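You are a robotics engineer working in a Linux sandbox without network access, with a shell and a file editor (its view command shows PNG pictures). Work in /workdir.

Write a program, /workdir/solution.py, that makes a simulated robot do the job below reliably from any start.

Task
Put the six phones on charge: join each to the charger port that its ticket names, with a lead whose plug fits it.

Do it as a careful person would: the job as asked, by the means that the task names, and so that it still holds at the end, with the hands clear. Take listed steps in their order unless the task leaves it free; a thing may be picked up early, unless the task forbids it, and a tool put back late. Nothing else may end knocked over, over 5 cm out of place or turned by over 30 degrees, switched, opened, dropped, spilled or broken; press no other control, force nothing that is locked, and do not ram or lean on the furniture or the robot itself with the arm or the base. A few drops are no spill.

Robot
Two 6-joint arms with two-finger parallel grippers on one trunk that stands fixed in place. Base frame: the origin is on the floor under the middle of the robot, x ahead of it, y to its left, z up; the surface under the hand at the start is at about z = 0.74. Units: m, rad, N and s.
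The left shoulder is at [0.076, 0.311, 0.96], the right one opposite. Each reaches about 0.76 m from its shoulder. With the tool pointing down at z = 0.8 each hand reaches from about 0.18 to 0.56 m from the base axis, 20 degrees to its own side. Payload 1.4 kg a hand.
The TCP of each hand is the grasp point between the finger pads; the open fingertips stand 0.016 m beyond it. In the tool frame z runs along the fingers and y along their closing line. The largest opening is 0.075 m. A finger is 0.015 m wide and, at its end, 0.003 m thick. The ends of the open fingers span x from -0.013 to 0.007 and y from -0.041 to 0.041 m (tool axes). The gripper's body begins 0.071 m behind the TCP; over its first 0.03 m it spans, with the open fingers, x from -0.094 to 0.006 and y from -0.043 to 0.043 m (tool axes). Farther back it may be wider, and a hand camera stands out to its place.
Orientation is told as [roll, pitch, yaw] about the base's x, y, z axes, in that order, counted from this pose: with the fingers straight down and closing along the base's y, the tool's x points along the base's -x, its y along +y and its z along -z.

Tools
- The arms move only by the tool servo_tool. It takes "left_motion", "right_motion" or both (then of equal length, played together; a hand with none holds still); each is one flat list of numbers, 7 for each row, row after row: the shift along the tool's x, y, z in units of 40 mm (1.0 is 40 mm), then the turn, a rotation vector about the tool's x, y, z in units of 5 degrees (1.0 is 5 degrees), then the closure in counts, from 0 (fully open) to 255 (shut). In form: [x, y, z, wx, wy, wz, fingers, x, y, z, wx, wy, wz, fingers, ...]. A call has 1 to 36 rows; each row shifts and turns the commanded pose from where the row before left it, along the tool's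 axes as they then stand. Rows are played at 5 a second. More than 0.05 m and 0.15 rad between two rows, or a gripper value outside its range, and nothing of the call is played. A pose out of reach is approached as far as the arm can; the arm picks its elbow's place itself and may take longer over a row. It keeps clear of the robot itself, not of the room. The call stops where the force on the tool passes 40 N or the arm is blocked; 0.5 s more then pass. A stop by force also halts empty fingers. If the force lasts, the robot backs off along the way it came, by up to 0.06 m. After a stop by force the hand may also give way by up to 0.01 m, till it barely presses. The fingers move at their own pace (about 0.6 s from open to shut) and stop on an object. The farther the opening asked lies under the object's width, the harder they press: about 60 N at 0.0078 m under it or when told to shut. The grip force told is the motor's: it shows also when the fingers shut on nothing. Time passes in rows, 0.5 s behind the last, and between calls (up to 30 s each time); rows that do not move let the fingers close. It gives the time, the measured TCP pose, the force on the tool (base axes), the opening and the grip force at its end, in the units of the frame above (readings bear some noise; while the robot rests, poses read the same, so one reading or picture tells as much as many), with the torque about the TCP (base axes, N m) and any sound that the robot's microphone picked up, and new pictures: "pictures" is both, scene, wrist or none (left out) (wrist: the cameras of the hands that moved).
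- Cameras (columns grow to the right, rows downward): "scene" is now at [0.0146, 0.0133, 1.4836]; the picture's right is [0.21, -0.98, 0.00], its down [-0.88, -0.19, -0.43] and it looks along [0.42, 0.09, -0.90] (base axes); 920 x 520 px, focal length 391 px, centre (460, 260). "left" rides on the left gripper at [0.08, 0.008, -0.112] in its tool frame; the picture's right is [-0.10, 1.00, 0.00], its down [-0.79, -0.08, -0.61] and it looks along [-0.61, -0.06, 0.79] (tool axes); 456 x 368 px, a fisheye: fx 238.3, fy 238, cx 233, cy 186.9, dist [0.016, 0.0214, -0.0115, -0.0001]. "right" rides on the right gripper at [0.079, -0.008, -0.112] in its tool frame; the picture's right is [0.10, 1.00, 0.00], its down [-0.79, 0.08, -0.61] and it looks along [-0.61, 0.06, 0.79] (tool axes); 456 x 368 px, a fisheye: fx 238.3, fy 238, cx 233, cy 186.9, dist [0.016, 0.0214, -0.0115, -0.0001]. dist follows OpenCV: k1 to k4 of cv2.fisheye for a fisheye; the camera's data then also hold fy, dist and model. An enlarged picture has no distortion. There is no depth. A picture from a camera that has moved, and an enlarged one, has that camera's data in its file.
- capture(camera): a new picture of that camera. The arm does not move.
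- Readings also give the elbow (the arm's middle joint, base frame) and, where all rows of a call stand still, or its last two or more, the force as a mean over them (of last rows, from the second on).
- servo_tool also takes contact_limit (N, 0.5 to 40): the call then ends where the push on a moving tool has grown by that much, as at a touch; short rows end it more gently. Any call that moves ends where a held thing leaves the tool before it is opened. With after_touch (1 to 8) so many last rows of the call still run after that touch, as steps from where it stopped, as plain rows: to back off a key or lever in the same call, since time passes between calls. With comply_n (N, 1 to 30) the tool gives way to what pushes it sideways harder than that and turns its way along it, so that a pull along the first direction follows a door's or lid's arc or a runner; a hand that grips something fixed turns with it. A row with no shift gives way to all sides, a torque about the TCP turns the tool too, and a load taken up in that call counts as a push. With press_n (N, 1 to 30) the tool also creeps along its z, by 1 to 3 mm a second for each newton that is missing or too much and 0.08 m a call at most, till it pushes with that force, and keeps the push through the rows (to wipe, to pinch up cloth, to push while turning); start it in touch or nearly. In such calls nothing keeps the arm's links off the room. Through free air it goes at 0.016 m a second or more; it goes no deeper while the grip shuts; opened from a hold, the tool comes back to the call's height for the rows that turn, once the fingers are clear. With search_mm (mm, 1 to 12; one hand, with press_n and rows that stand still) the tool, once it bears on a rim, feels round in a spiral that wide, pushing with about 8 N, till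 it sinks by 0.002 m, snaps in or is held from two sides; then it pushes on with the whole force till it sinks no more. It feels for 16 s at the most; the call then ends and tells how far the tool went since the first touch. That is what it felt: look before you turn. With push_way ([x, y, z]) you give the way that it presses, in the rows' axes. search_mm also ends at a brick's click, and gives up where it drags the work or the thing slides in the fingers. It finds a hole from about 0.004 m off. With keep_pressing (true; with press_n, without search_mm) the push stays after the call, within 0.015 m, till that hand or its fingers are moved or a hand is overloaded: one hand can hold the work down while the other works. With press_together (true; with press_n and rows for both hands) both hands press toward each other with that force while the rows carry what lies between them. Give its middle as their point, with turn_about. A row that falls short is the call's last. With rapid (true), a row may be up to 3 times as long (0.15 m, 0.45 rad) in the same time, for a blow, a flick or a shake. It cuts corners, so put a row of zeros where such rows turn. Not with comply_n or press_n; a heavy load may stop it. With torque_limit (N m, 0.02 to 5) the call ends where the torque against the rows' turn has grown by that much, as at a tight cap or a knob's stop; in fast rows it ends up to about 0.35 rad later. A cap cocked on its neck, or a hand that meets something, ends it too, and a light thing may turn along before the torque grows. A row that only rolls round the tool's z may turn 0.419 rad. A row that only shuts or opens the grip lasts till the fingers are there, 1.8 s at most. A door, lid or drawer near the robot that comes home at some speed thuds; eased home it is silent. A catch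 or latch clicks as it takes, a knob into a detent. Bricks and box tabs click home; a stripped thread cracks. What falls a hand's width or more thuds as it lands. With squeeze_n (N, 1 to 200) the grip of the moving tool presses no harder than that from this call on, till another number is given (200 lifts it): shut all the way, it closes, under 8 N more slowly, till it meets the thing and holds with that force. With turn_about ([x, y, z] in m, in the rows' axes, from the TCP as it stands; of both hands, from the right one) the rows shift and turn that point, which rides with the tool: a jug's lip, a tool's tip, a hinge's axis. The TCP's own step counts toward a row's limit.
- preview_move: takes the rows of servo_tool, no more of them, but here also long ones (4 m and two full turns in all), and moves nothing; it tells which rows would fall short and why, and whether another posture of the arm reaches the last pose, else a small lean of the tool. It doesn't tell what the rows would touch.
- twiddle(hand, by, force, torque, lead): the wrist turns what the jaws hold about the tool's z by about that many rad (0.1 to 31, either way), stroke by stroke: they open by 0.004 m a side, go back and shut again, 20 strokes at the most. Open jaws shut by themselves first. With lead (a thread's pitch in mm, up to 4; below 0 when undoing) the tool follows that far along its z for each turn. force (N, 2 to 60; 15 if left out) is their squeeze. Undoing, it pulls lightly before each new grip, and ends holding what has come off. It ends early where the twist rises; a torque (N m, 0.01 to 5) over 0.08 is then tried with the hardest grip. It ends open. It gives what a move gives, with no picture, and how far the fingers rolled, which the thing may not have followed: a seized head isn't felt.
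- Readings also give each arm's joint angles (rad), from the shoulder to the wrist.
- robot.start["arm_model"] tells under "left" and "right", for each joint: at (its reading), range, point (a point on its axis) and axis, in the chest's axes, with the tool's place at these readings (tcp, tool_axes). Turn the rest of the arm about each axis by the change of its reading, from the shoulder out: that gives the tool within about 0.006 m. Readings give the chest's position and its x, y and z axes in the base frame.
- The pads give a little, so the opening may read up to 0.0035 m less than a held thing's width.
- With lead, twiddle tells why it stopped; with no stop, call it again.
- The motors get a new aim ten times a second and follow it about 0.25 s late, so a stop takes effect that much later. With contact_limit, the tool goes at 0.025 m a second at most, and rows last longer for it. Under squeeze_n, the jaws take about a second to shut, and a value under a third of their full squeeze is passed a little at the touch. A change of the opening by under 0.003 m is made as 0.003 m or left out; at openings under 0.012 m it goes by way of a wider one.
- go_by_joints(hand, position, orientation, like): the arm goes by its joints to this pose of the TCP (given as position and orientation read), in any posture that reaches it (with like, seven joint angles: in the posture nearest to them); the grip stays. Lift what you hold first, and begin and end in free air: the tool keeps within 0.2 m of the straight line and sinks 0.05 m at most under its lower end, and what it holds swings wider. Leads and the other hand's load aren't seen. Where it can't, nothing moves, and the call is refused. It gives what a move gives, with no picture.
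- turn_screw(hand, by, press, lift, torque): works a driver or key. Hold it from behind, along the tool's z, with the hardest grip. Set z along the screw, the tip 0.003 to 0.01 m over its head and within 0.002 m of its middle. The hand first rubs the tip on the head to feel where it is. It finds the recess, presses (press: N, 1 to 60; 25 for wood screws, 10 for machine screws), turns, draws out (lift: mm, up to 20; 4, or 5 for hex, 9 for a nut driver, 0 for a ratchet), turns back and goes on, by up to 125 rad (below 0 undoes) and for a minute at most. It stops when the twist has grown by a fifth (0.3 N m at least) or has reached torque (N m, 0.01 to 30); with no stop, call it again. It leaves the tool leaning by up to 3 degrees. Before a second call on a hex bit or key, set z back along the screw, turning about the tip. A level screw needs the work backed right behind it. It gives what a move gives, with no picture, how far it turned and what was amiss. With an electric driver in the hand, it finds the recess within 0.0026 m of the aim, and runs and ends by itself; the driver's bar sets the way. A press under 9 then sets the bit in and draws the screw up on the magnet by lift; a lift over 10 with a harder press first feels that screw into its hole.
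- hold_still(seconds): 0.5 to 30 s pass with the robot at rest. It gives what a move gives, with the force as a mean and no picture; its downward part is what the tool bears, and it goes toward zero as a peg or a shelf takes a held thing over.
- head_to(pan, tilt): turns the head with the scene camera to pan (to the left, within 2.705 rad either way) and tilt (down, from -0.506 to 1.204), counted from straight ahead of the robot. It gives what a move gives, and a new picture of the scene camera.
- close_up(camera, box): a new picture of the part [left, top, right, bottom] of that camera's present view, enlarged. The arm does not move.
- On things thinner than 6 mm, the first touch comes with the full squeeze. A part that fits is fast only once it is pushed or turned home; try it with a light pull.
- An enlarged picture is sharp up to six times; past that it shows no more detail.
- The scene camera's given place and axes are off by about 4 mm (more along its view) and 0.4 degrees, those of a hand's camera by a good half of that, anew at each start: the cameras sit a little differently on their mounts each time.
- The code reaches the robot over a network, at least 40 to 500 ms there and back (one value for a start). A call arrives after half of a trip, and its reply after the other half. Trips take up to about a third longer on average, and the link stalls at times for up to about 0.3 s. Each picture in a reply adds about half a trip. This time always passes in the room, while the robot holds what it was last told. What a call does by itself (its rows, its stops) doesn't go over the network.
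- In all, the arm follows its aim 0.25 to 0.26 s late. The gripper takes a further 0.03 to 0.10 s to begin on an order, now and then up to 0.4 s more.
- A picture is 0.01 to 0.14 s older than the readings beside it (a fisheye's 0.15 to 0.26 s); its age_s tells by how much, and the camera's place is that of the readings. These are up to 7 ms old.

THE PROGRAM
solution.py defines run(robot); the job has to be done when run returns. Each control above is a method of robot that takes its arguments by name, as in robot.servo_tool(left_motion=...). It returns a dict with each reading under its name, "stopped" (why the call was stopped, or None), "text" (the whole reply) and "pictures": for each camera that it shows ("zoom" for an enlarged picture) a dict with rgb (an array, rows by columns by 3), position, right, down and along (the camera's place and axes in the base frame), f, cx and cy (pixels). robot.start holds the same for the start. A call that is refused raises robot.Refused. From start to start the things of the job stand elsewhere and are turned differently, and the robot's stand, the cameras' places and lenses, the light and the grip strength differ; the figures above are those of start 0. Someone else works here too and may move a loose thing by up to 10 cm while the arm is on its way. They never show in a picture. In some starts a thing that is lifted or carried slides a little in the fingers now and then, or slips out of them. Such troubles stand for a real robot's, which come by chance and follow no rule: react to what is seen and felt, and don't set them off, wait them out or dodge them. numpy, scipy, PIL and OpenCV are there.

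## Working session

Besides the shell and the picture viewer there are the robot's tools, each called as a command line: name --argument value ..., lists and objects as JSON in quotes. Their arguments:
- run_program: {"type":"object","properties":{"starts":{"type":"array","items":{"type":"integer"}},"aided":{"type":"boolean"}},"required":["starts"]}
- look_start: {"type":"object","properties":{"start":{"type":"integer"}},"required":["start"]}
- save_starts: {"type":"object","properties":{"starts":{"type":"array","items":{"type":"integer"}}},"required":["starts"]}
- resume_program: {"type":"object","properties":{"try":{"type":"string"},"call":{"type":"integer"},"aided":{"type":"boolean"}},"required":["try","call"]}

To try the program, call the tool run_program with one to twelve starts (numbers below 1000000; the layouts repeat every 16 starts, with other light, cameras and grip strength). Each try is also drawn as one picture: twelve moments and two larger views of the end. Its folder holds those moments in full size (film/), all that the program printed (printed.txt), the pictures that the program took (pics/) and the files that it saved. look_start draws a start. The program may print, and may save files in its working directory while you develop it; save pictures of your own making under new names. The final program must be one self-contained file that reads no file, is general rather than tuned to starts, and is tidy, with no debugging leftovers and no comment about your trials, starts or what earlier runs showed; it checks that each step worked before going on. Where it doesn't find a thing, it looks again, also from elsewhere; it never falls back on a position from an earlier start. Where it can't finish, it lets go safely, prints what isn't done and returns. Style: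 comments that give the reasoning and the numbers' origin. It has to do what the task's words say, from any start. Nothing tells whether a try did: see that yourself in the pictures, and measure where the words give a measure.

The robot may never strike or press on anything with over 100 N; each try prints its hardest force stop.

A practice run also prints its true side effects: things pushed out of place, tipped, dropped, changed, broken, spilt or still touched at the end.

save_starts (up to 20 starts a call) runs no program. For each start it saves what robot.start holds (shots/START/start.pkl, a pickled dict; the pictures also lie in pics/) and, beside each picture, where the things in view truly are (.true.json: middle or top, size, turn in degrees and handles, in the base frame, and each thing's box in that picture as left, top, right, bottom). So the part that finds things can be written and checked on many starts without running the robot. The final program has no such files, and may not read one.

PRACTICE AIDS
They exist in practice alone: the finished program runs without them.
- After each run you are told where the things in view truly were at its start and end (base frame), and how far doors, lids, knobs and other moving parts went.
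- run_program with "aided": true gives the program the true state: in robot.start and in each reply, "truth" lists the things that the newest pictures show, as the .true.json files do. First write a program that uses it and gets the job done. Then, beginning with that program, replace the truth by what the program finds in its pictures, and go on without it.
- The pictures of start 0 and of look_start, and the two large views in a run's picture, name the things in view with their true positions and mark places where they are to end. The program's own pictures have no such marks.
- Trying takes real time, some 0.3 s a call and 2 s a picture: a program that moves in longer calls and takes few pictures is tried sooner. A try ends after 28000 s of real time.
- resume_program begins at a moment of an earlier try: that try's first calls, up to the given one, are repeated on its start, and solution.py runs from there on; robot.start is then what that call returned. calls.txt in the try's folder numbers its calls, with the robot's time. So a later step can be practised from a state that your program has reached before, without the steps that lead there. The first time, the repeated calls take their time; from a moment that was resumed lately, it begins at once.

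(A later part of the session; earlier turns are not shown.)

```bash
cd /workdir && cat src/c_scene.py src/d_plugs.py
```

```text
# ---------------------------------------------------------------- the head camera

MAT_IN_BASE = 740.0  # the task gives the height of the surface


def best_match(image, template):
    """Score and middle (row, column) of the place where a template fits an image best."""
    score = cv2.matchTemplate(image, template.astype(np.float32), cv2.TM_CCOEFF_NORMED)
    at = np.unravel_index(score.argmax(), score.shape)
    return score[at], np.array(at) + (np.array(template.shape) - 1) / 2


def find_charger(view):
    """Pose of the station in the base frame, from the white top with its six black plates."""
    step = 2.0
    plan = lattice(np.arange(-10, 75, step), np.arange(-116, 117, step), CHARGER_TOP)
    template = (plan[..., 0] > -30) & (np.abs(plan[..., 1]) < CHARGER_HALF)
    on_plate = np.abs(plan[..., 1] % PORT_PITCH - PORT_PITCH / 2) < NUMBER_HALF[1]
    template = template * (1 - 0.7 * (on_plate & (np.abs(plan[..., 0] - NUMBER_X) < NUMBER_HALF[0])))
    field = lattice(np.arange(-450, 450, step), np.arange(-550, 550, step), CHARGER_TOP)
    found = []
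    for yaw in np.arange(-30, 31, 2) * DEG:
        frame = rigid((500, 0, MAT_IN_BASE)) @ turned(Z, yaw)
        score, at = best_match(flatten([view], carry(frame, field)).mean(2), template)
        found.append((score, frame @ rigid(field[0, 0] + np.r_[at * step, 0] - plan.mean((0, 1)))))
    score, pose = max(found, key=lambda pair: pair[0])
    return pose if score > 0.55 else None


def glyph(image):
    """The largest bright blot of a grey image, cut out and scaled to a common size."""
    labels, _ = ndimage.label(image > (np.percentile(image, 5) + np.percentile(image, 95)) / 2)
    largest = 1 + np.bincount(labels.ravel())[1:].argmax()
    rows, columns = ndimage.find_objects(labels)[largest - 1]
    middle, half = (columns.start + columns.stop - 1) / 2, (rows.stop - rows.start) * 0.35
    grid = lattice(np.linspace(rows.start, rows.stop - 1, 40), np.linspace(middle - half, middle + half, 28), 0)
    shape = cv2.GaussianBlur(sample((labels == largest).astype(np.float32), grid[..., 1::-1]), (0, 0), 1.0)
    shape -= shape.mean()
    return shape.ravel() / np.linalg.norm(shape)


class Head:
    """The scene camera: surveys the station once and shows the mat whenever it is asked to."""

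    def __init__(self, robot):
        self.robot = robot
        self.station = Station()
        self.overview = None
        self.correction = np.eye(4)  # from the base frame, as this camera has it, to the station frame
        self.jobs = []               # (a phone's port, the charger port that its ticket names)

    def zoom(self, point, width):
        """An enlarged picture that is about so many mm wide at a point."""
        self.overview.pose = self.correction @ self.overview.told
        size = self.overview.size
        half = np.maximum(width / 2 * self.overview.f / carry(inverse(self.overview.pose), point)[2], size[0] / 12)
        half = half * size / size[0]
        middle = np.clip(self.overview.project(point), half, size - half)
        box = [int(v) for v in np.r_[middle - half, middle + half]]
        return View(self.robot.close_up(camera="scene", box=box)["pictures"]["zoom"], self.correction)

    def survey(self):
        """Find the charger, the phones and their ports, and read the tickets."""
        for pan, tilt in ((0.0, 0.95), (0.0, 0.85), (0.25, 0.95), (-0.25, 0.95), (0.0, 1.1)):
            self.overview = View(self.robot.head_to(pan=pan, tilt=tilt)["pictures"]["scene"])
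            pose = find_charger(self.overview)
            if pose is None:
                continue
            self.station, self.correction = Station(), inverse(pose)
            self.register(self.zoom((20, 0, 40), 300), spread((6, 6, 6), (0.5, 0.5, 2)))
            views = [self.zoom((40, y, 40), 360) for y in (270, 0, -270)]
            self.find_phones(views)
            if len(self.station.phones) == 6 and self.read_tickets(views):
                return True
        return False

    def register(self, view, doubt):
        _, count, _ = self.station.locate(view, doubt)
        if count > 100:
            self.correction = view.pose @ inverse(view.told)

    def find_phones(self, views):
        """Each yellow ticket marks a phone; its port is in the end face, in line with the ticket."""
        plan = lattice(np.arange(10, 130, 0.5), np.arange(-440, 440, 0.5), PHONE_TOP)
        image = flatten(views, plan)
        yellow = image[..., :2].min(2) - image[..., 2]
        labels, _ = ndimage.label(ndimage.binary_fill_holes(yellow > 0.5 * np.percentile(yellow, 97)))
        for rows, columns in reversed(sorted(ndimage.find_objects(labels), key=lambda box: box[1].start)):
            patch = plan[rows, columns].reshape(-1, 3)
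            if np.abs(np.ptp(patch, axis=0)[:2] / 2 - TICKET_HALF).max() > 2.5:
                continue
            ticket = patch.mean(0)
            view = max(views, key=lambda v: -abs(v.project(ticket)[0] - v.size[0] / 2))
            port = self.find_port(view, ticket[1], len(self.station.phones) + 1)
            edges = panel_edges(ticket, X * TICKET_HALF[0], Y * TICKET_HALF[1], -1)
            shift = fit_edges(view, inverse(view.pose), edges, spread((2, 2, 0.01), 0.001), (1.5, 0.7))[0]
            self.station.phones.append(port)
            self.station.tickets.append(ticket + shift[:3])

    @staticmethod
    def find_port(view, y, number):
        """A dark opening in a light rim: flat for a small plug, round for a pin."""
        step = 0.2
        face = lattice(0, np.arange(-12, 12.1, step), np.arange(-6, 6.1, step))
        image = flatten([view], face + (0, y, PORT_HEIGHT)).min(2)
        near = np.abs(lattice(0, np.arange(-7, 7.1, step), np.arange(-3.6, 3.7, step))[..., 1:])
        outside = {"small": (near - OPENING["small"]).max(2), "pin": np.linalg.norm(near, axis=2) - OPENING["pin"][0]}
        matches = {kind: best_match(image, ndimage.gaussian_filter((gap > 0) * (0.4 + 0.6 * (gap < 0.7)), 2))
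                   for kind, gap in outside.items()}
        kind = max(matches, key=lambda k: matches[k][0])
        return Port(f"phone {number} from the left", kind, y + face[0, 0, 1] + matches[kind][1][0] * step)

    def read_tickets(self, views):
        """The tickets are in the type of the charger's own numbers, which so serve as patterns."""
        numbers = [glyph(flatten(views, lattice(np.arange(15, -15, -0.3), np.arange(12, -12, -0.3), 0)
                                 + (NUMBER_X, port.place[1], CHARGER_TOP)).mean(2)) for port in self.station.charger]
        written = [glyph(-flatten(views, lattice(np.arange(10, -19.5, -0.3), np.arange(14, -14, -0.3), 0)
                                  + ticket).mean(2)) for ticket in self.station.tickets]
        likeness = np.array(written) @ np.array(numbers).T
        phones, ports = linear_sum_assignment(-likeness)
        self.jobs = [(self.station.phones[i], self.station.charger[j]) for i, j in zip(phones, ports)]
        return likeness[phones, ports].min() > 0.6


# ---------------------------------------------------------------- plugs and leads

class Shape:
    """A kind of plug. Its frame has the origin in the middle of the body's front face, which
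    rests on the port when the plug is home, x along the metal tip and y across the flats."""

    def __init__(self, length, width, height, tip, tip_width, tip_height):
        self.length, self.width, self.height, self.tip = length, width, height, tip
        self.middle = np.array([-length / 2, 0, 0])
        self.body = np.vstack([self.ring(x, width - 2 * bevel, height - 2 * bevel, 0.3 * height - bevel)
                               for x, bevel in ((0, 0.75), (-0.75, 0), (0.75 - length, 0), (-length, 0.75))])
        self.metal = np.vstack([self.ring(x, tip_width, tip_height * taper, 0.2) for x, taper in
                                ((0, 1), (tip - 2, 1), (tip, 0.4))])
        self.hull = corners((-length - 4, 1), (-width / 2 - 2, width / 2 + 2), (-height / 2 - 2, height / 2 + 2))
        self.crease = np.array([[0.75 - length, y, height / 2, *-X, *Y, 1]
                                for y in np.linspace(-1, 1, 16) * (width / 2 - 0.3 * height)])
        self.sleeve = np.vstack([self.ring(-length, 6, 6, 3), self.ring(-length - 14, 4, 4, 2)])

    @staticmethod
    def ring(x, width, height, radius):
        """A cross-section with rounded corners."""
        angles = (np.arange(24) + 0.5) * np.pi / 12
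        way = np.c_[np.cos(angles), np.sin(angles)]
        return np.c_[np.full(24, x), np.sign(way) * (width / 2 - radius, height / 2 - radius) + way * radius]


SHAPES = {  # measured from pictures
    "wide": Shape(28.0, 16.0, 9.0, 9.0, 12.0, 4.8),
    "small": Shape(24.0, 12.1, 7.7, 6.0, 8.0, 2.6),
    "pin": Shape(24.0, 8.4, 8.5, 14.0, 3.0, 3.0),
}

# The leads' colours as multiples of the mat's, which takes out the light and the camera's cast.
COLOURS = {
    "black": (0.48, 0.46, 0.45), "white": (1.80, 1.78, 1.72), "teal": (0.50, 1.14, 1.10),
    "pink": (1.72, 1.02, 1.22), "brown": (0.97, 0.71, 0.53), "yellow": (1.70, 1.42, 0.45),
}
OPPONENTS = np.array([1, -0.5 + 0.866j, -0.5 - 0.866j])  # rgb to a plane with grey at 0 and hue as angle


def ramp(value, low, high):
    return np.clip((value - low) / (high - low), 0, 1)


def likeness(rgb, colour):
    """How much pixels, given as multiples of the mat's colour, look like a lead (0 to 1)."""
    light = rgb.mean(-1)
    tint = rgb @ OPPONENTS / (light + 0.1)
    if colour == "black":
        return ramp(light, 0.72, 0.58) * ramp(np.abs(tint), 0.35, 0.22)
    if colour == "white":
        return ramp(light, 1.15, 1.35) * ramp(np.abs(tint), 0.3, 0.2)
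    own = np.array(COLOURS[colour])
    tint = tint / (own @ OPPONENTS / (own.mean() + 0.1))
    return ramp(np.abs(tint), 0.3, 0.6) * ramp(np.abs(np.angle(tint)), 17 * DEG, 10 * DEG)


def contrast(rgb, colour):
    """A sum of the channels that is high on a lead; being linear, it keeps blurred edges in place."""
    if colour in ("black", "white"):
        return rgb.mean(-1) * (1 if colour == "white" else -1)
    own = np.array(COLOURS[colour]) @ OPPONENTS
    return (rgb @ OPPONENTS / own).real


def silhouette(view, pose, points):
    """Samples half a millimetre apart on the outline of a convex solid: the points, in the
    solid's frame, and their outward normals in the picture."""
    seen = carry(pose, points)
    pixels = view.pixels(seen)
    hull = cv2.convexHull(pixels.astype(np.float32), returnPoints=False).ravel()
    hull = np.r_[hull, hull[0]]
    sides = np.diff(pixels[hull], axis=0)
    way = np.r_[0, np.cumsum(np.linalg.norm(sides, axis=1))]
    at = np.arange(0, way[-1], 0.5 * view.f / seen[0, 2])
    normals = sides[np.searchsorted(way, at, "right") - 1][:, ::-1] * (1, -1)
    samples = np.column_stack([np.interp(at, way, points[hull, k]) for k in range(3)])
    return samples, normals / np.linalg.norm(normals, axis=1, keepdims=True)


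def fit_plug(view, mat, colour, kind, guess, doubt, reaches, hidden=(), shaded=False):
    """Fit a plug's body to its outline; poses are in the station frame. Returns the pose, its
    covariance and the share of the outline that agrees. Where the hand shades the plug's top, the
    crease between that and the light rear face is fitted too; it tells pitch from distance."""
    rgb, mask, shape = view.rgb / mat, view.cover(hidden), SHAPES[kind]

    def outline(pose):
        points, normals = silhouette(view, pose, shape.body)
        pixels = view.pixels(carry(pose, points))
        sleeve = cv2.convexHull(view.pixels(carry(pose, shape.sleeve)).astype(np.float32))
        keep = view.inside(pixels, 3) & (sample(mask, pixels[None])[0] == 0)
        keep &= [cv2.pointPolygonTest(sleeve, pixel, False) < 0 for pixel in pixels]
        crease = shape.crease if shaded else shape.crease[:0]
        return (np.vstack([points[keep], crease[:, :3]]),
                np.vstack([normals[keep], edge_normals(view, pose, crease)[1]]),
                np.r_[np.ones(keep.sum(), bool), np.zeros(len(crease), bool)])

    def find(pixels, normals, outside, reach):
        line = profiles(rgb, pixels, normals, reach + 4)
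        slope = -ndimage.gaussian_filter1d(contrast(line, colour), 1.0, order=1)
        inner, outer = np.roll(line, 3, 1), np.roll(line, -3, 1)
        light, grey = inner.mean(-1), np.abs(inner @ OPPONENTS) < 0.3 * inner.mean(-1)
        if colour == "white":  # shade dims it to the mat's grey, and gloss lifts black nearly as far
            fits = grey & (light > 0.6)
        elif colour == "black":
            fits = grey & (light < 0.9) & (light < 0.88 * outer.mean(-1))
        else:
            fits = (likeness(inner, colour) > 0.4) & (contrast(outer, colour) < 0.6 * contrast(inner, colour))
        rise = ndimage.gaussian_filter1d(np.log(line.mean(-1) + 0.2), 1.0, order=1)
        rise *= (likeness(inner, colour) > 0.4) | grey & (colour in ("black", "white"))
        return np.where(outside, steepest(slope, fits & (slope > 0.015), reach), steepest(rise, rise > 0.012, reach))

    change, left, points, agree = fit_pose(view, inverse(view.pose) @ guess, doubt, outline, find, reaches, 0.5)
    SHOW('plug', view, guess @ motion(change), points, agree)
    return guess @ motion(change), left, agree.mean() if len(agree) else 0.0


def template(kind, yaw):
    """What a plug that lies on the mat looks like in a plan of 1 mm cells, about its body's middle:
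    the lead's colour on the body and the sleeve, and none in a band around the body."""
    shape = SHAPES[kind]
    x, y, _ = np.moveaxis(carry(turned(Z, -yaw), lattice(np.arange(-36, 37), np.arange(-36, 37), 0)), -1, 0)
    beyond = np.maximum(np.abs(x) - shape.length / 2 - 1, np.abs(y) - shape.width / 2)
    body = beyond < -0.5
    sleeve = (x < -shape.length / 2 - 3) & (x > -shape.length / 2 - 19) & (np.abs(y) < 1.6)
    band = (beyond > 2) & (beyond < 5) & ((x > 0) | (np.abs(y) > 4.5))
    return (0.8 * body / body.sum() + 0.2 * sleeve / sleeve.sum() - 1.2 * band / band.sum()).astype(np.float32)


def plug_candidates(mask, kind):
    """Places in a plan where the body of such a plug may lie: (score, row, column, yaw), best first."""
    thick = cv2.distanceTransform((cv2.blur(mask, (3, 3)) > 0.5).astype(np.uint8), cv2.DIST_L2, 5) > 2.9
    padded, found = np.pad(mask, 50), []
    yaws = np.arange(-180, 180, 7.5) * DEG
    templates = [template(kind, yaw) for yaw in yaws]
    for rows, columns in ndimage.find_objects(ndimage.label(ndimage.binary_dilation(thick, iterations=3))[0]):
        window = padded[rows.start + 10:rows.stop + 90, columns.start + 10:columns.stop + 90]
        score = np.array([cv2.matchTemplate(window, pattern, cv2.TM_CCORR) for pattern in templates])
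        top = score.max(0)
        for row, column in zip(*np.nonzero((top == ndimage.maximum_filter(top, 13)) & (top > 0.35))):
            found.append((top[row, column], rows.start + row - 4, columns.start + column - 4,
                          yaws[score[:, row, column].argmax()]))
    return sorted(found, reverse=True)
```

```bash
cd /workdir && cat src/e_arm.py src/f_table.py
```

```text
# ---------------------------------------------------------------- the arms

JOINTS = [0, 1, 3, 4, 5, 6]  # the third entry of the readings is no joint
FINGERS_DOWN = np.diag([-1.0, 1, -1])
# How far friction and sag leave each joint behind its command, going up and going down (rad).
LAG_UP = np.array([0.0065, 0.019, 0.011, 0.017, 0.012, 0.009])
LAG_DOWN = np.array([0.005, 0.027, 0.014, 0.014, 0.012, 0.008])
STIFFNESS = 1000 * np.array([80, 80, 80, 10, 10, 10.0])  # of the joints' servos, measured (N mm/rad)
FULL_OPENING = 75.0
FINGERTIP = np.array([5.8, 0, 16.0])  # the fingers end at their rear edge (tool frame)
# What sets the true hand off the read one: the joints' zeros and scales, their play, the arm's foot
# and the camera's mount. The spreads add up to the millimetres and degrees that the task states.
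ZERO, SCALE, PLAY, FOOT, MOUNT = (slice(k, k + 6) for k in range(0, 30, 6))
ERROR_SPREAD = np.r_[np.array([0.6, 0.9, 0.9, 2.2, 2.0, 3.0]) * DEG, [0.015] * 6, [0.002] * 3, [0.003] * 3,
                     [7.0] * 3, [1.0 * DEG] * 3, [2.3] * 3, [0.25 * DEG] * 3]
MIDDLE_POSTURE = np.array([0, 0.9, 1.6, 0.5, 1.57, 0])


def hand_pose(point, yaw, tilt):
    """A tool pose with the fingers tilted forward from straight down, then turned about the vertical."""
    return rigid(point) @ turned(Z, yaw) @ turned(Y, -tilt) @ rigid(turn=FINGERS_DOWN)


class Chain:
    """An arm's kinematics in the base frame, as its readings have them."""

    def __init__(self, start, side):
        model = start["arm_model"][side]
        chest = rigid(1000 * np.array(start["chest position"]),
                      Rotation.from_matrix(np.transpose(start["chest axes"])).as_matrix())
        axes = np.array(model["axis"])[JOINTS] @ chest[:3, :3].T
        self.axes = axes / np.linalg.norm(axes, axis=1, keepdims=True)
        self.points = carry(chest, 1000 * np.array(model["point"])[JOINTS])
        self.rest = np.array(model["at"])[JOINTS]
        self.limits = np.array(model["range"])[JOINTS]
        self.tool = chest @ rigid(1000 * np.array(model["tcp"]),
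                                  Rotation.from_matrix(np.transpose(model["tool_axes"])).as_matrix())

    def forward(self, joints):
        """The tool's pose and its Jacobian."""
        pose, axes, points = np.eye(4), [], []
        turns = Rotation.from_rotvec(self.axes * (joints - self.rest)[:, None]).as_matrix()
        for axis, point, turn in zip(self.axes, self.points, turns):
            axes.append(pose[:3, :3] @ axis)
            points.append(carry(pose, point))
            pose = pose @ rigid(point - turn @ point, turn)
        pose = pose @ self.tool
        return pose, np.vstack([np.cross(axes, pose[:3, 3] - np.array(points)).T, np.transpose(axes)])

    def solve(self, goal, joints):
        """The joints nearest to the given ones that put the tool at the goal, or None."""
        for _ in range(25):
            pose, jacobian = self.forward(joints)
            error = np.r_[goal[:3, 3] - pose[:3, 3], as_six(goal @ inverse(pose))[3:]]
            step = np.linalg.lstsq(jacobian, error, rcond=None)[0]
            if np.abs(step).max() < 1e-6:
                return joints
            joints = np.clip(joints + step * min(1, 0.4 / np.abs(step).max()), *self.limits.T)
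        return None


class Arm:
    """One arm, moved in the station frame. A Kalman filter learns from every picture of the station
    how the true hand differs from the read one; moves lead the goal by the joints' known lag."""

    def __init__(self, robot, side):
        self.robot, self.side = robot, side
        self.sign = 1 if side == "left" else -1
        self.chain = Chain(robot.start, side)
        self.foot = np.eye(4)  # the base frame in the station frame
        self.errors, self.doubt = np.zeros(30), np.diag(ERROR_SPREAD ** 2)
        self.joints = self.chain.rest
        self.read(robot.start)
        self.command = self.reading
        self.closure = 0.0
        self.heard = set()
        self.in_step = False  # whether self.command is known to be the robot's own
        self.lens = robot.start["pictures"][side]
        self.mount = inverse(self.reading) @ camera_pose(self.lens)

    def read(self, reply):
        turn = Rotation.from_euler("xyz", reply[self.side + "_orientation"]).as_matrix() @ FINGERS_DOWN
        self.opening = 1000 * reply[self.side + "_grip_width"]
        self.follow(rigid(1000 * np.array(reply[self.side + "_position"]), turn),
                    np.array(reply[self.side + "_joint angles"])[JOINTS])

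    def follow(self, reading, roughly):
        self.reading = reading
        joints = self.chain.solve(reading, roughly)  # the pose is told more finely than the angles
        joints = roughly if joints is None else joints
        # What a picture showed of a joint's play fades as that joint moves on.
        fade = np.ones(30)
        fade[PLAY] = np.exp(-np.abs(joints - self.joints) / 0.015)
        self.errors = self.errors * fade
        self.doubt = self.doubt * np.outer(fade, fade) + np.diag((1 - fade ** 2) * ERROR_SPREAD ** 2)
        self.joints = joints

    def base(self, errors):
        shoulder = self.chain.points[0]
        return self.foot @ rigid(shoulder) @ motion(errors[FOOT]) @ rigid(-shoulder)

    def true_pose(self, errors):
        joints = self.joints + errors[ZERO] + errors[PLAY] + errors[SCALE] * (self.joints - MIDDLE_POSTURE)
        return self.base(errors) @ self.chain.forward(joints)[0]

    @property
    def pose(self):
        return self.true_pose(self.errors)

    def joints_for(self, goal, near=None):
        """The readings at which the true tool is at a goal, or None if it is out of reach."""
        errors = self.errors
        joints = self.chain.solve(inverse(self.base(errors)) @ goal, MIDDLE_POSTURE if near is None else near)
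        if joints is None:
            return None
        return (joints - errors[ZERO] - errors[PLAY] + errors[SCALE] * MIDDLE_POSTURE) / (1 + errors[SCALE])

    def reaches(self, goal):
        """Whether the goal leaves every joint, the elbow above all, room to correct and to push."""
        joints = self.joints_for(goal)
        return joints is not None and joints[2] > 0.5 and np.abs(joints - self.chain.limits.T).min() > 0.12

    def play(self, commands, hold=1):
        """Run through commanded poses (base frame). Returns whether no stop ended it."""
        rows = []
        for command in commands:
            six = as_six(inverse(self.command) @ command)
            count = int(max(np.linalg.norm(six[:3]) / 48, np.linalg.norm(six[3:]) / 0.145)) + 1  # a row's limits
            for k in range(count, 0, -1):
                following = between(self.command, command, 1 / k)
                six = as_six(inverse(self.command) @ following)
                rows.append([*(six[:3] / 40), *(six[3:] / (5 * DEG)), self.closure])
                self.command = following
        rows += [[0] * 6 + [self.closure]] * hold
        for k in range(0, len(rows), 36):
            reply = self.robot.servo_tool(**{self.side + "_motion": np.ravel(rows[k:k + 36]).astype(float).tolist()})
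            self.read(reply)
            self.heard |= {sound for sound in ("snap", "pop") if sound in str(reply.get("heard"))}
            if reply.get("heard"): DBG('heard', reply["heard"])
            if reply["stopped"]:
                DBG('stopped:', reply["stopped"])
                self.command, self.in_step = self.reading, False  # a stop drops what was commanded
                return False
        return True

    def lead(self, joints, travel):
        """The joint commands that leave the arm at `joints` after this travel."""
        way = np.clip(travel / 0.003, -1, 1)
        return joints + (LAG_UP - LAG_DOWN) / 2 + way * (LAG_UP + LAG_DOWN) / 2

    def move(self, *goals, speed=30.0, hold=3):
        """Take the true tool through the goals along straight lines, at about so many mm a row.
        It slows down towards the end, as the links ring after a sudden stop."""
        commands, pose, joints = [], self.pose, self.joints
        for goal in goals:
            six = as_six(inverse(pose) @ goal)
            count = int(max(np.linalg.norm(six[:3]) / speed, np.linalg.norm(six[3:]) / 0.11)) + 1
            parts = np.arange(1, count + 1) / count
            if goal is goals[-1]:
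                parts = np.r_[parts[:-1], 1 - np.array([0.5, 0.2, 0.05, 0]) / count]
            for part, share in zip(parts, np.diff(parts, prepend=0)):
                following = self.joints_for(between(pose, goal, part), joints)
                if following is None:
                    raise Setback("out of reach")
                commands.append(self.chain.forward(self.lead(following, (following - joints) / share))[0])
                joints = following
            pose = goal
        if not self.play(commands, hold):
            raise Setback("the arm was stopped")

    def press(self, goal, point, forces, towards=None, hold=0):
        """Lean on something at a point of the tool with one force after the other. Each joint is
        commanded past the goal by what its soft servo needs for its share of the force, and by its
        lag on the way from the present pose to the goal, or on to another pose."""
        joints, aim = (self.joints_for(pose, self.joints) for pose in (goal, goal if towards is None else towards))
        if joints is None or aim is None:
            raise Setback("out of reach")
        pose, jacobian = self.chain.forward(joints)
        loads = np.asarray(forces) @ self.foot[:3, :3]
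        torques = np.hstack([loads, np.cross(pose[:3, :3] @ point, loads)]) @ jacobian
        led = self.lead(joints, aim - self.joints)
        return self.play([self.chain.forward(led + torque / STIFFNESS)[0] for torque in torques], hold)

    def grip(self, opening):
        self.closure = float(np.clip(255 * (1 - opening / FULL_OPENING), 0, 255))
        self.play([], hold=2)

    def jump(self, pose):
        """Go to a pose in free air (base frame). Unlike rows, this sets the command outright."""
        joints = self.chain.solve(pose, MIDDLE_POSTURE)
        angles = Rotation.from_matrix(pose[:3, :3] @ FINGERS_DOWN).as_euler("xyz")
        reply = self.robot.go_by_joints(hand=self.side, position=(pose[:3, 3] / 1000).tolist(),
                                        orientation=angles.tolist(), like=np.insert(joints, 2, 0).tolist())
        self.read(reply)
        self.in_step = not reply["stopped"]
        self.command = pose if self.in_step else self.reading

    def park(self):
        """High and to the side, where the head camera sees past the arm."""
        self.jump(hand_pose((250, 500 * self.sign, 1000), 0, 0))

    def camera(self, errors):
        return self.true_pose(errors) @ self.mount @ motion(errors[MOUNT])

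    def look(self, point, width):
        """An enlarged picture from the hand's camera that is about so many mm wide at a point."""
        seen = carry(inverse(self.camera(self.errors)), point)
        lens, size = self.lens, np.array(self.lens["rgb"].shape[1::-1])
        angle = np.arctan2(np.linalg.norm(seen[:2]), seen[2])
        radius = lens["f"] * angle * (1 + np.dot(lens["dist"], angle ** np.arange(2, 10, 2)))
        middle = (lens["cx"], lens["cy"]) + radius * seen[:2] / np.linalg.norm(seen[:2])
        half = np.clip(lens["f"] * np.arctan(width / 2 / np.linalg.norm(seen)), size[0] / 12, size[1] / 2)
        middle = np.clip(middle, half, size - half)
        reply = self.robot.close_up(camera=self.side, box=[int(v) for v in np.r_[middle - half, middle + half]])
        view = View(reply["pictures"]["zoom"])
        self.follow(view.told @ inverse(self.mount), self.joints)
        view.pose = self.camera(self.errors)
        return view

    def fingers(self, spare=0.5):
        """Convex solids that hold the two fingers, with so many mm to spare (station frame)."""
        pose, solids = self.pose, []
        for sign in (1, -1):
            levels = [corners((front, 6.5), sign * (self.opening / 2 + np.array([0.5 - spare, thick + spare])), [z])
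                      for front, thick, z in ((1, 3.6, 16 + spare), (-22, 8.5, -3), (-30, 13, -14), (-85, 45, -70))]
            solids += [carry(pose, np.vstack(levels[k:k + 2])) for k in range(3)]
        return solids

    def locate(self, view, station, hidden=(), least=25):
        """Correct the arm's model by the station's edges in a picture just taken."""
        before = self.camera(self.errors)
        slopes = np.transpose([as_six(self.camera(self.errors + step) @ inverse(before)) / 1e-5
                               for step in 1e-5 * np.eye(30)])
        doubt = slopes @ self.doubt @ slopes.T
        left, count, share = station.locate(view, doubt, self.fingers(0.5 if self.doubt[MOUNT, MOUNT][0, 0] < 1 else 4) + list(hidden))
        good = count >= least and share > 0.4
        if good:
            gain = self.doubt @ slopes.T @ np.linalg.inv(doubt)
            for _ in range(3):  # the first corrections are too large to be linear
                self.errors = self.errors + gain @ as_six(view.pose @ inverse(self.camera(self.errors)))
            self.doubt = self.doubt - gain @ (doubt - left) @ gain.T
        view.pose = self.camera(self.errors)
        SHOW('locate', self, view, station, hidden, before, doubt, count, share)
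        return good

    def find_fingertips(self, view):
        """Correct the camera's mount by where the dark fingertips end before a light ground."""
        misses, slopes = [], []
        for sign in (1, -1):
            tip = FINGERTIP + Y * sign * (self.opening / 2 + 2.15)
            down = np.cross(Y, tip - self.mount[:3, 3])
            down /= np.linalg.norm(down)
            grid = lattice(np.arange(-14, 9, 0.1), np.arange(-11, 11, 0.1), 0)
            points = tip + grid[..., :1] * down + grid[..., 1:2] * Y
            grey = flatten([view], carry(self.pose, points)).mean(2)
            dark = cv2.morphologyEx((grey < np.percentile(grey, [3, 70]).mean()).astype(np.uint8),
                                    cv2.MORPH_OPEN, np.ones((12, 12)))
            labels, _ = ndimage.label(dark)
            if not labels[0].any():
                return False
            rows, columns = np.nonzero(labels == np.bincount(labels[0])[1:].argmax() + 1)
            end = columns[rows > rows.max() - 10]
            SHOW('image', 'tip', np.dstack([grey] * 3) + 40 * (labels > 0)[..., None] * X)
            if rows.max() > len(grey) - 10 or not 20 < np.ptp(end) < 60:  # the end is 3 mm thick
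                return False
            found = points[rows.max(), int(end.mean())]
            for way in (down, Y):
                across = np.cross(np.cross(tip - self.mount[:3, 3], way), tip - self.mount[:3, 3])
                across /= np.linalg.norm(across)
                misses.append(across @ (tip - found))
                lever, across = carry(inverse(self.mount), tip), across @ self.mount[:3, :3]
                slopes.append(np.r_[np.zeros(MOUNT.start), across, np.cross(lever, across)])
        slopes = np.array(slopes)
        gain = self.doubt @ slopes.T @ np.linalg.inv(slopes @ self.doubt @ slopes.T + 0.15 ** 2 * np.eye(4))
        self.errors, self.doubt = self.errors + gain @ misses, self.doubt - gain @ slopes @ self.doubt
        DBG('tips', self.side, np.array(misses), 'mount', self.errors[MOUNT][:3], self.errors[MOUNT][3:] / DEG)
        return True


# ---------------------------------------------------------------- what lies on the mat

class Plug:
    def __init__(self, colour, kind, pose, quality=0.0):
        self.colour, self.kind, self.shape, self.pose = colour, kind, SHAPES[kind], pose
        self.quality = quality  # of the sighting: 1.5 for a plug in plain view, under 1 for a mere stretch of cord

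    @property
    def middle(self):
        return carry(self.pose, self.shape.middle)

    def __str__(self):
        return f"{self.colour} {self.kind} plug"


class Table:
    """The mat as the head camera sees it now: a plan of 1 mm cells with a mask for each lead."""

    PLAN = lattice(np.arange(-404.0, -4), np.arange(-560.0, 560), 5)

    def __init__(self, views, station):
        self.views, self.station = views, station
        self.eye = views[0].pose[:3, 3]
        image = flatten(views, self.PLAN)
        usual = np.median(image[200:, 200:-200][image[200:, 200:-200].any(2)], axis=0)
        # The table's wooden edge has the colour of a lead: keep to the hull of the mat's largest patch.
        ratio = image / usual
        plain = (np.abs(ratio @ OPPONENTS) < 0.13 * ratio.mean(2)) & (np.abs(ratio.mean(2) - 1) < 0.35)
        plain = cv2.morphologyEx(plain.astype(np.uint8), cv2.MORPH_OPEN, np.ones((5, 5)))
        labels, _ = ndimage.label(cv2.morphologyEx(plain, cv2.MORPH_CLOSE, np.ones((9, 9))))
        patch = (labels == np.bincount(labels.ravel())[1:].argmax() + 1).astype(np.uint8)
        ground = cv2.fillConvexPoly(patch, cv2.convexHull(cv2.findNonZero(patch)), 1) * image.any(2)
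        # The light is uneven, so the mat's colour is taken locally, as the median over 6 cm.
        coarse = np.where(ground[..., None], image, usual)[2::4, 2::4].astype(np.uint8)
        self.mat = cv2.resize(cv2.blur(cv2.medianBlur(coarse, 15).astype(np.float32), (5, 5)), ground.shape[::-1])
        self.masks = {colour: (likeness(image / self.mat, colour) * ground).astype(np.float32) for colour in COLOURS}
        for port in station.phones:  # the cradles are as dark as a lead
            self.masks["black"][(self.PLAN[..., 0] > -13) & (np.abs(self.PLAN[..., 1] - port.place[1]) < 55)] = 0
        for port in station.filled():
            self.masks[port.colour] *= 1 - self.hidden_by(carry(rigid(port.place), SHAPES[port.kind].hull))
        self.cords = {colour: self.points(colour) for colour in COLOURS}

    def at_height(self, points, heights):
        """Points moved along the head camera's lines of sight."""
        return self.eye + (points - self.eye) * ((heights - self.eye[2]) / (points[..., 2] - self.eye[2]))[..., None]

    def cells(self, points):
        """Column and row at which the plan shows points."""
        return (self.at_height(points, self.PLAN[0, 0, 2]) - self.PLAN[0, 0])[..., 1::-1]

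    def hidden_by(self, solid):
        mask = np.zeros(self.PLAN.shape[:2], np.uint8)
        return cv2.fillConvexPoly(mask, cv2.convexHull(self.cells(solid).round().astype(np.int32)), 1)

    def points(self, colour):
        """Points 2 mm apart all over a lead. From a port its cord hangs out some 15 cm before it meets the mat."""
        mask = cv2.morphologyEx((self.masks[colour] > 0.5).astype(np.uint8), cv2.MORPH_OPEN, np.ones((2, 2)))
        points = self.PLAN[::2, ::2][mask[::2, ::2] > 0]
        ports = [port.place for port in self.station.filled() if port.colour == colour]
        if not ports:
            return points
        distance = np.linalg.norm((points[:, None] - ports)[..., :2], axis=2).min(1)
        return self.at_height(points, np.interp(distance, (45, 160), (PORT_HEIGHT, 5)))

    def fit(self, colour, kind, guess, doubt, reaches):
        middle = carry(guess, SHAPES[kind].middle)
        view = max(self.views, key=lambda v: np.minimum(v.project(middle), v.size - v.project(middle)).min())
        mat = sample(self.mat, self.cells(middle)[None, None])[0, 0]
        pose, _, share = fit_plug(view, mat, colour, kind, guess, doubt, reaches)
        return Plug(colour, kind, pose, share)

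    def sightings(self, colour, kind):
        """Where such a plug may lie, the best first."""
        shape, found = SHAPES[kind], []
        for score, row, column, yaw in plug_candidates(self.masks[colour], kind)[:4]:
            lying = rigid(self.at_height(self.PLAN[row, column], shape.height / 2)) @ turned(Z, yaw)
            fits = [self.fit(colour, kind, lying @ rigid(X * shift - shape.middle),
                             spread((3, 1.5, 0.3), (3, 2, 6)), (3, 2, 1, 1)) for shift in (-4, 0, 4)]
            found.append(max(fits, key=lambda plug: plug.quality))
            found[-1].quality += 0.5 * score
        return sorted(found, key=lambda plug: -plug.quality)

    def at_port(self, port, colour):
        """The plug that sits or hangs in a port."""
        fits = [self.fit(colour, port.kind, rigid(port.place - X * out), spread((2.5, 0.3, 0.2), (1, 1, 4)), (3, 2, 1, 1))
                for out in (0, 4, 8)]
        return max(fits, key=lambda plug: plug.quality)
```

```bash
cd /workdir && cat src/g_hand.py src/h_job.py; cat dev/build.py solution.py dev/ev.py
```

```text
# ---------------------------------------------------------------- handling a plug

TILT = 30 * DEG  # forward, so that the hand reaches the ports and its fingers clear the charger's top
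CLEAR = 110.0    # height of the TCP on its way across the table
CARRY = 70.0     # and with a plug, so as to lift little of the lead
RUB = 3.5
GRIP_AT = 0.65   # where the fingertips take a plug's body, as a share of its length from the front


def grasp_pose(plug):
    """The tool pose with the fingertips on the mat on either side of a plug."""
    spot = carry(plug.pose, -GRIP_AT * plug.shape.length * X) * (1, 1, 0)
    return hand_pose(spot, heading(plug.pose), TILT) @ rigid(-FINGERTIP)


def raised(pose, height):
    return rigid(Z * (height - pose[2, 3])) @ pose


class Hand(Arm):
    """An arm at work: picks a plug off the mat, keeps track of how it sits, and plugs it in."""

    def __init__(self, robot, side):
        super().__init__(robot, side)
        self.station = None
        self.mat = None   # the mat's colour in this hand's camera
        self.plug = None  # what the fingers hold, its pose in the camera's frame

    def calibrate(self, head):
        """Look at the station from all round, so that the filter learns the arm's errors."""
        self.station, self.foot = head.station, head.correction
        sign = self.sign
        self.move(hand_pose((-150, sign * 200, 130), 0, TILT), hand_pose((-100, sign * 20, 75), 0, TILT))
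        self.locate(self.look((10, 0, 40), 260), self.station)
        self.move(hand_pose((-50, 0, 56), 0, TILT))
        self.locate(self.look((0, 0, 35), 240), self.station)
        view = self.look(carry(self.pose, (0, 0, 10)), 110)
        self.locate(view, self.station)
        self.find_fingertips(view)
        for place, yaw, aim in (((-60, 250, 60), 0, 250), ((-140, 200, 60), -35, 60), ((-130, 60, 60), 35, 170)):
            self.move(hand_pose(np.multiply(place, (1, sign, 1)), sign * yaw * DEG, TILT))
            view = self.look((10, sign * aim, 35), 240)
            self.locate(view, self.station)
        ground = carry(self.pose @ rigid(turn=FINGERS_DOWN) @ turned(Y, TILT), lattice(np.arange(10, 60), np.arange(-25, 25), 0))
        self.mat = np.median(flatten([view], ground * (1, 1, 0)).reshape(-1, 3), axis=0)
        DBG('mat', self.mat)

    def withdraw(self):
        if self.pose[2, 3] < CLEAR:
            self.move(raised(self.pose, CLEAR), hold=0)
        self.park()

    def pick(self, plug):
        shape = plug.shape
        goal = grasp_pose(plug)
        self.park()
        self.closure = 255 * (1 - (shape.width + 14) / FULL_OPENING)
        self.move(raised(goal, CLEAR), rigid(-12 * plug.pose[:3, 0]) @ raised(goal, 52))
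        self.locate(self.look(plug.middle + (40, 0, 30), 260), self.station)
        for doubt, reaches in (((3, 3, 1.2), (6, 4, 2, 1, 0.6)), ((1.5, 1.5, 1), (2.5, 1.5, 1, 0.6))):
            view = self.look(plug.middle, 70)
            pose, _, share = fit_plug(view, self.mat, plug.colour, plug.kind, plug.pose, spread(doubt, (3, 3, 5)), reaches)
            DBG('see', plug, 'share %.2f' % share, as_six(inverse(plug.pose) @ pose) / np.r_[1, 1, 1, [DEG] * 3])
            if share < 0.4:
                raise Setback(f"the {plug} is not where it was seen")
            plug.pose = pose
            goal = grasp_pose(plug)
            self.move(raised(goal, 30))
        self.move(rigid(-2 * Z) @ goal, speed=8, hold=0)
        self.press(rigid(-2 * Z) @ goal, FINGERTIP, [-2 * Z], hold=2)
        DBG('down', as_six(inverse(goal) @ self.pose) / np.r_[1, 1, 1, [DEG] * 3], 'z', carry(self.pose, FINGERTIP)[2])
        self.grip(0)
        DBG('grip', self.opening)
        if abs(self.opening - (shape.width - 1.1)) > 1.5:
            self.grip(shape.width + 10)
            raise Setback(f"the fingers closed on something else than the {plug}")
        # The pads turn the plug into line with them and to their middle, and the fingertips are on the mat.
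        hand = self.pose
        pitch = -np.arcsin(plug.pose[2, 0])
        spot = carry(hand, carry(inverse(hand), plug.middle) * (1, 0, 1))
        spot[2] = carry(hand, FINGERTIP)[2] + shape.height / 2 + abs(pitch) * shape.length / 2
        lying = rigid(spot) @ turned(Z, np.arctan2(-hand[0, 1], hand[1, 1])) @ turned(Y, pitch) @ rigid(-shape.middle)
        self.plug = Plug(plug.colour, plug.kind, inverse(self.camera(self.errors)) @ lying)
        self.sitting = spread((2, 0.3, 0.6), (2, 1.5, 1))
        self.measure(self.look(plug.middle, 45), (4, 2.5, 1.5, 0.8, 0.5))
        self.move(raised(hand, CARRY), speed=20, hold=0)

    def held(self):
        """The held plug's pose in the station frame."""
        return self.camera(self.errors) @ self.plug.pose

    def holding_at(self, pose):
        """The tool pose that puts the held plug at a pose."""
        return pose @ inverse(self.held()) @ self.pose

    def measure(self, view, reaches):
        guess = self.held()
        doubt = self.sitting + spread((0.3, 0.1, 0.2), (0.3, 0.5, 0.2))
        pose, self.sitting, share = fit_plug(view, self.mat, self.plug.colour, self.plug.kind, guess, doubt, reaches, self.fingers(0.1))
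        DBG('in hand share %.2f' % share, as_six(inverse(guess) @ pose) / np.r_[1, 1, 1, [DEG] * 3], 'sd', np.sqrt(np.diag(self.sitting)) / np.r_[1, 1, 1, [DEG] * 3])
        self.plug.pose = inverse(view.pose) @ pose

    def tip(self, port):
        """Where the held plug's tip is, counted from a port's mouth."""
        return carry(self.held(), self.plug.shape.tip * X) - port.place

    def sight(self, port, width):
        shape = self.plug.shape
        view = self.look(port.place if width > 100 else carry(self.held(), (-5, 0, 3)), width)
        pose = self.held()
        solids = [carry(pose, corners((-shape.length - 15, 1), np.array([-1, 1]) * (shape.width / 2 + 1), np.array([-1, 1]) * (shape.height / 2 + 0.3))), carry(pose, shape.metal)]
        self.locate(view, self.station, solids, least=7)
        return view

    def at_port(self, port, x, y=0.0, z=0.0):
        """The tool pose that holds the plug straight with its tip so far from a port's mouth."""
        return self.holding_at(rigid(port.place + (x - self.plug.shape.tip, y, z)))

    def lean(self, goal, forces, towards=None):
        point = carry(inverse(self.pose) @ self.held(), self.plug.shape.tip * X)
        return self.press(goal, point, forces, towards)

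    def scrub(self, port, half_width, half_height):
        """Rub the tip up the face in a zigzag under a light push. It is tapered, so that it
        drops into the mouth where it passes within a millimetre, and then stays there."""
        sideways, upwards = {1: 0.8, -1: -0.8}, 0.0
        for count, z in enumerate(np.arange(-half_height, half_height + 0.1, 0.6)):
            side = (-1) ** count
            y, before = side * half_width, self.tip(port)
            force = np.array([RUB, sideways[side], upwards])
            if not self.lean(self.at_port(port, 0.5, y, z), [force] * 2, self.at_port(port, 0.5, y, z + 1.5)):
                return
            tip = self.tip(port)
            DBG('scrub %.1f %.1f' % (y, z), tip, force)
            # The side forces make up for the tip's friction and for what the joints' lag is off by.
            sideways[side] = np.clip(sideways[side] + 0.15 * (y - tip[1]), -2.5, 2.5)
            upwards = np.clip(upwards + 0.15 * (z - tip[2]), -2.5, 2.5)
            if tip[0] > 4.5:
                return

    def push(self, port, force):
        """Push towards home and ease off again, all in one call: a pause under load counts as blocked."""
        depth = self.plug.shape.tip
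        self.heard.discard("snap")
        forces = np.r_[np.linspace(RUB, force, 7), force, np.linspace(force, 1, 4)[1:]]
        self.lean(self.at_port(port, depth - 2), np.outer(forces, X))
        DBG('pushed', force, self.tip(port))
        return "snap" in self.heard

    def insert(self, port):
        shape = self.plug.shape
        for attempt in range(4):
            stage = hand_pose((-80, port.place[1], CARRY), 0, 5 * DEG)
            self.move(stage)
            if not self.in_step:
                self.jump(self.command)
            self.measure(self.look(carry(self.held(), shape.middle), 45), (4, 2.5, 1.5, 0.8, 0.5))
            self.move(self.at_port(port, -35, 0, 15), self.at_port(port, -12, 0, 0))
            self.sight(port, 230)
            self.move(self.at_port(port, -4, 1.5 * self.sign, -2.5), speed=6)
            self.measure(self.sight(port, 70), (1.5, 0.8, 0.5))
            DBG('before', self.tip(port))
            self.move(self.at_port(port, -1, 0, -3), hold=0)
            self.scrub(port, 2.5 + 0.5 * attempt, 2.4 + 0.3 * attempt)
            home = self.push(port, 21 + attempt)
            DBG('RESULT', self.plug, attempt, self.tip(port), home)
            if home:
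                break
            self.sight(port, 70)
            self.move(self.at_port(port, -15), speed=8, hold=0)
        else:
            raise Setback(f"the {self.plug} does not go into {port.name}")
        self.let_go()
        self.look(port.place, 90)

    def put_down(self, place, yaw):
        """Lay the held plug on the mat with its middle at a place."""
        shape = self.plug.shape
        goal = self.holding_at(rigid((*place[:2], shape.height / 2)) @ turned(Z, yaw) @ rigid(-shape.middle))
        self.move(raised(self.pose, CARRY), raised(goal, CARRY), raised(goal, 30), goal, speed=20)
        self.let_go()

    def let_go(self):
        """Open no wider than needed, as the cradles' posts stand close by, and rise off the plug."""
        self.press(self.pose, FINGERTIP, [0 * X])
        self.grip(self.opening + 6)
        self.plug = None
        self.move(rigid((-5, 0, 30)) @ self.pose, speed=10, hold=0)


# ---------------------------------------------------------------- the job

NEAR_SPOTS = [(-125, 215), (-125, -215)]


class Job:
    def __init__(self, robot):
        self.head = Head(robot)
        self.hands = [Hand(robot, side) for side in ("left", "right")]
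        self.leads = {}  # colour: the two ports that it is to join
        self.failures = {}

    def share_out(self, table):
        """Give each phone a lead that fits it, so that the leads have the least way to go."""
        cost = np.full((len(COLOURS), len(self.head.jobs)), 1e3)
        for i, colour in enumerate(COLOURS):
            found = {kind: table.sightings(colour, kind) for kind in SHAPES}
            wide = max(found["wide"], key=lambda pair: pair[0])[1]
            for j, (phone, port) in enumerate(self.head.jobs):
                for quality, plug in found[phone.kind]:
                    if np.linalg.norm(plug.middle - wide.middle) > 15:
                        way = (plug.middle[1] - phone.place[1]) ** 2 + (wide.middle[1] - port.place[1]) ** 2
                        cost[i, j] = min(cost[i, j], way / 1e7 - quality)
        self.leads = {list(COLOURS)[i]: self.head.jobs[j] for i, j in zip(*linear_sum_assignment(cost))}
        DBG({colour: job[0].name for colour, job in self.leads.items()})

    def open_moves(self, table):
        """Each loose plug with the port that it belongs in."""
        moves = []
        for colour, job in self.leads.items():
            ports = {port.kind: port for port in job if not port.colour}
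            moves += [(plug, ports[plug.kind]) for plug in table.plugs(colour, ports)] if ports else []
        return moves

    def able(self, plug, port):
        hands = sorted(self.hands, key=lambda hand: -hand.sign * (plug.middle[1] + port.place[1]))
        return [hand for hand in hands if hand.reaches(grasp_pose(plug)) and hand.reaches(hand_pose(port.place + (-18, 0, 12), 0, TILT))]

    def choose(self, table, moves):
        def cost(move):
            plug, port = move
            others = [other for other, _ in moves if other is not plug]
            covered = sum(other.middle[0] > -140 and abs(other.middle[1] - port.place[1]) < 45 for other in others)
            last = any(end.colour for end in self.leads[plug.colour])
            ends = sorted(end.place[1] for end in self.leads[plug.colour])
            spanned = last * sum(ends[0] < other.middle[1] < ends[1] for other in others)
            clutter = table.clutter(plug, GRIP_AT * plug.shape.length)
            total = covered + 0.5 * spanned + 2 * self.failures.get(port, 0) - plug.middle[0] / 300 + 10 * (clutter > 10) + 100 * (not self.able(plug, port))
            DBG('   option', plug, covered, spanned, 'clutter %.0f' % clutter, 'total %.1f' % total)
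            return total
        return min(moves, key=cost)

    def work(self):
        for hand in self.hands:
            hand.park()
        self.head.survey()
        self.share_out(Table(self.head, NEAR_SPOTS))
        for hand in self.hands:
            hand.calibrate(self.head)
            hand.withdraw()
        for _ in range(17):
            table = Table(self.head, NEAR_SPOTS)
            SHOW('image', 'plan', flatten(table.views, lattice(np.arange(-330.0, 60), np.arange(-460.0, 460), 5))[::-1, ::-1])
            moves = self.open_moves(table)
            if not moves:
                break
            plug, port = self.choose(table, moves)
            hands = self.able(plug, port)
            DBG('MOVE', plug, plug.middle.round(), round(heading(plug.pose) / DEG), port.name, [hand.side for hand in hands])
            if not hands or self.failures.get(port, 0) > 1:
                break
            hand = hands[0]
            try:
                hand.pick(plug)
                hand.insert(port)
                port.colour = plug.colour
            except Setback as setback:
                DBG('SETBACK', setback)
                self.failures[port] = self.failures.get(port, 0) + 1
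                if hand.plug:
                    hand.put_down(plug.middle, np.clip(heading(plug.pose), -0.5, 0.5))
            hand.withdraw()
        DBG('DONE', sum(bool(port.colour) for job in self.head.jobs for port in job))


def run(robot):
    Job(robot).work()
import glob,sys
src=''.join(open(f).read() for f in sorted(glob.glob('/workdir/src/?_*.py')))
open('/workdir/dev/sol.py','w').write(src+'\n\nDBG = print\nSHOW = lambda *a, **k: None\n')
import sys,time; sys.path.insert(0,'/workdir/dev')
import sol
from rec import Rec
import dbg
def run(robot):
    robot=Rec(robot); dbg.install(robot); t0=time.time()
    sol.run(robot)
    print('T',time.time()-t0,'\n'*30)
import sys,re
for run in sys.argv[1:]:
    print('==',run); cur=''
    for line in open(run+'/printed.txt'):
        m=re.match(r'\[(\d+)\] (\w+)(.*)',line)
        if not m:
            if line.strip() and not line.startswith((' ','[')): cur+='\n'+line.strip()[:150]
            continue
        n,k,r=m.groups()
        if k=='MOVE': cur+=f'\n[{n}]'+r.replace(' plug','').replace(' from the left','').replace('charger ','')
        elif k=='RESULT': cur+=' '+('HIT' if 'True' in r else 'miss')
        elif k=='heard' and 'snap' not in r: cur+=f' <{n}{r}>'
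        elif k in('SETBACK','DONE','NOTE'): cur+=f' {k}[{n}]{r[:90]}'
        elif k=='stopped': cur+=f' STOP[{n}]'+('force' if 'force' in r else r[:70])
    print(cur[1:])
```

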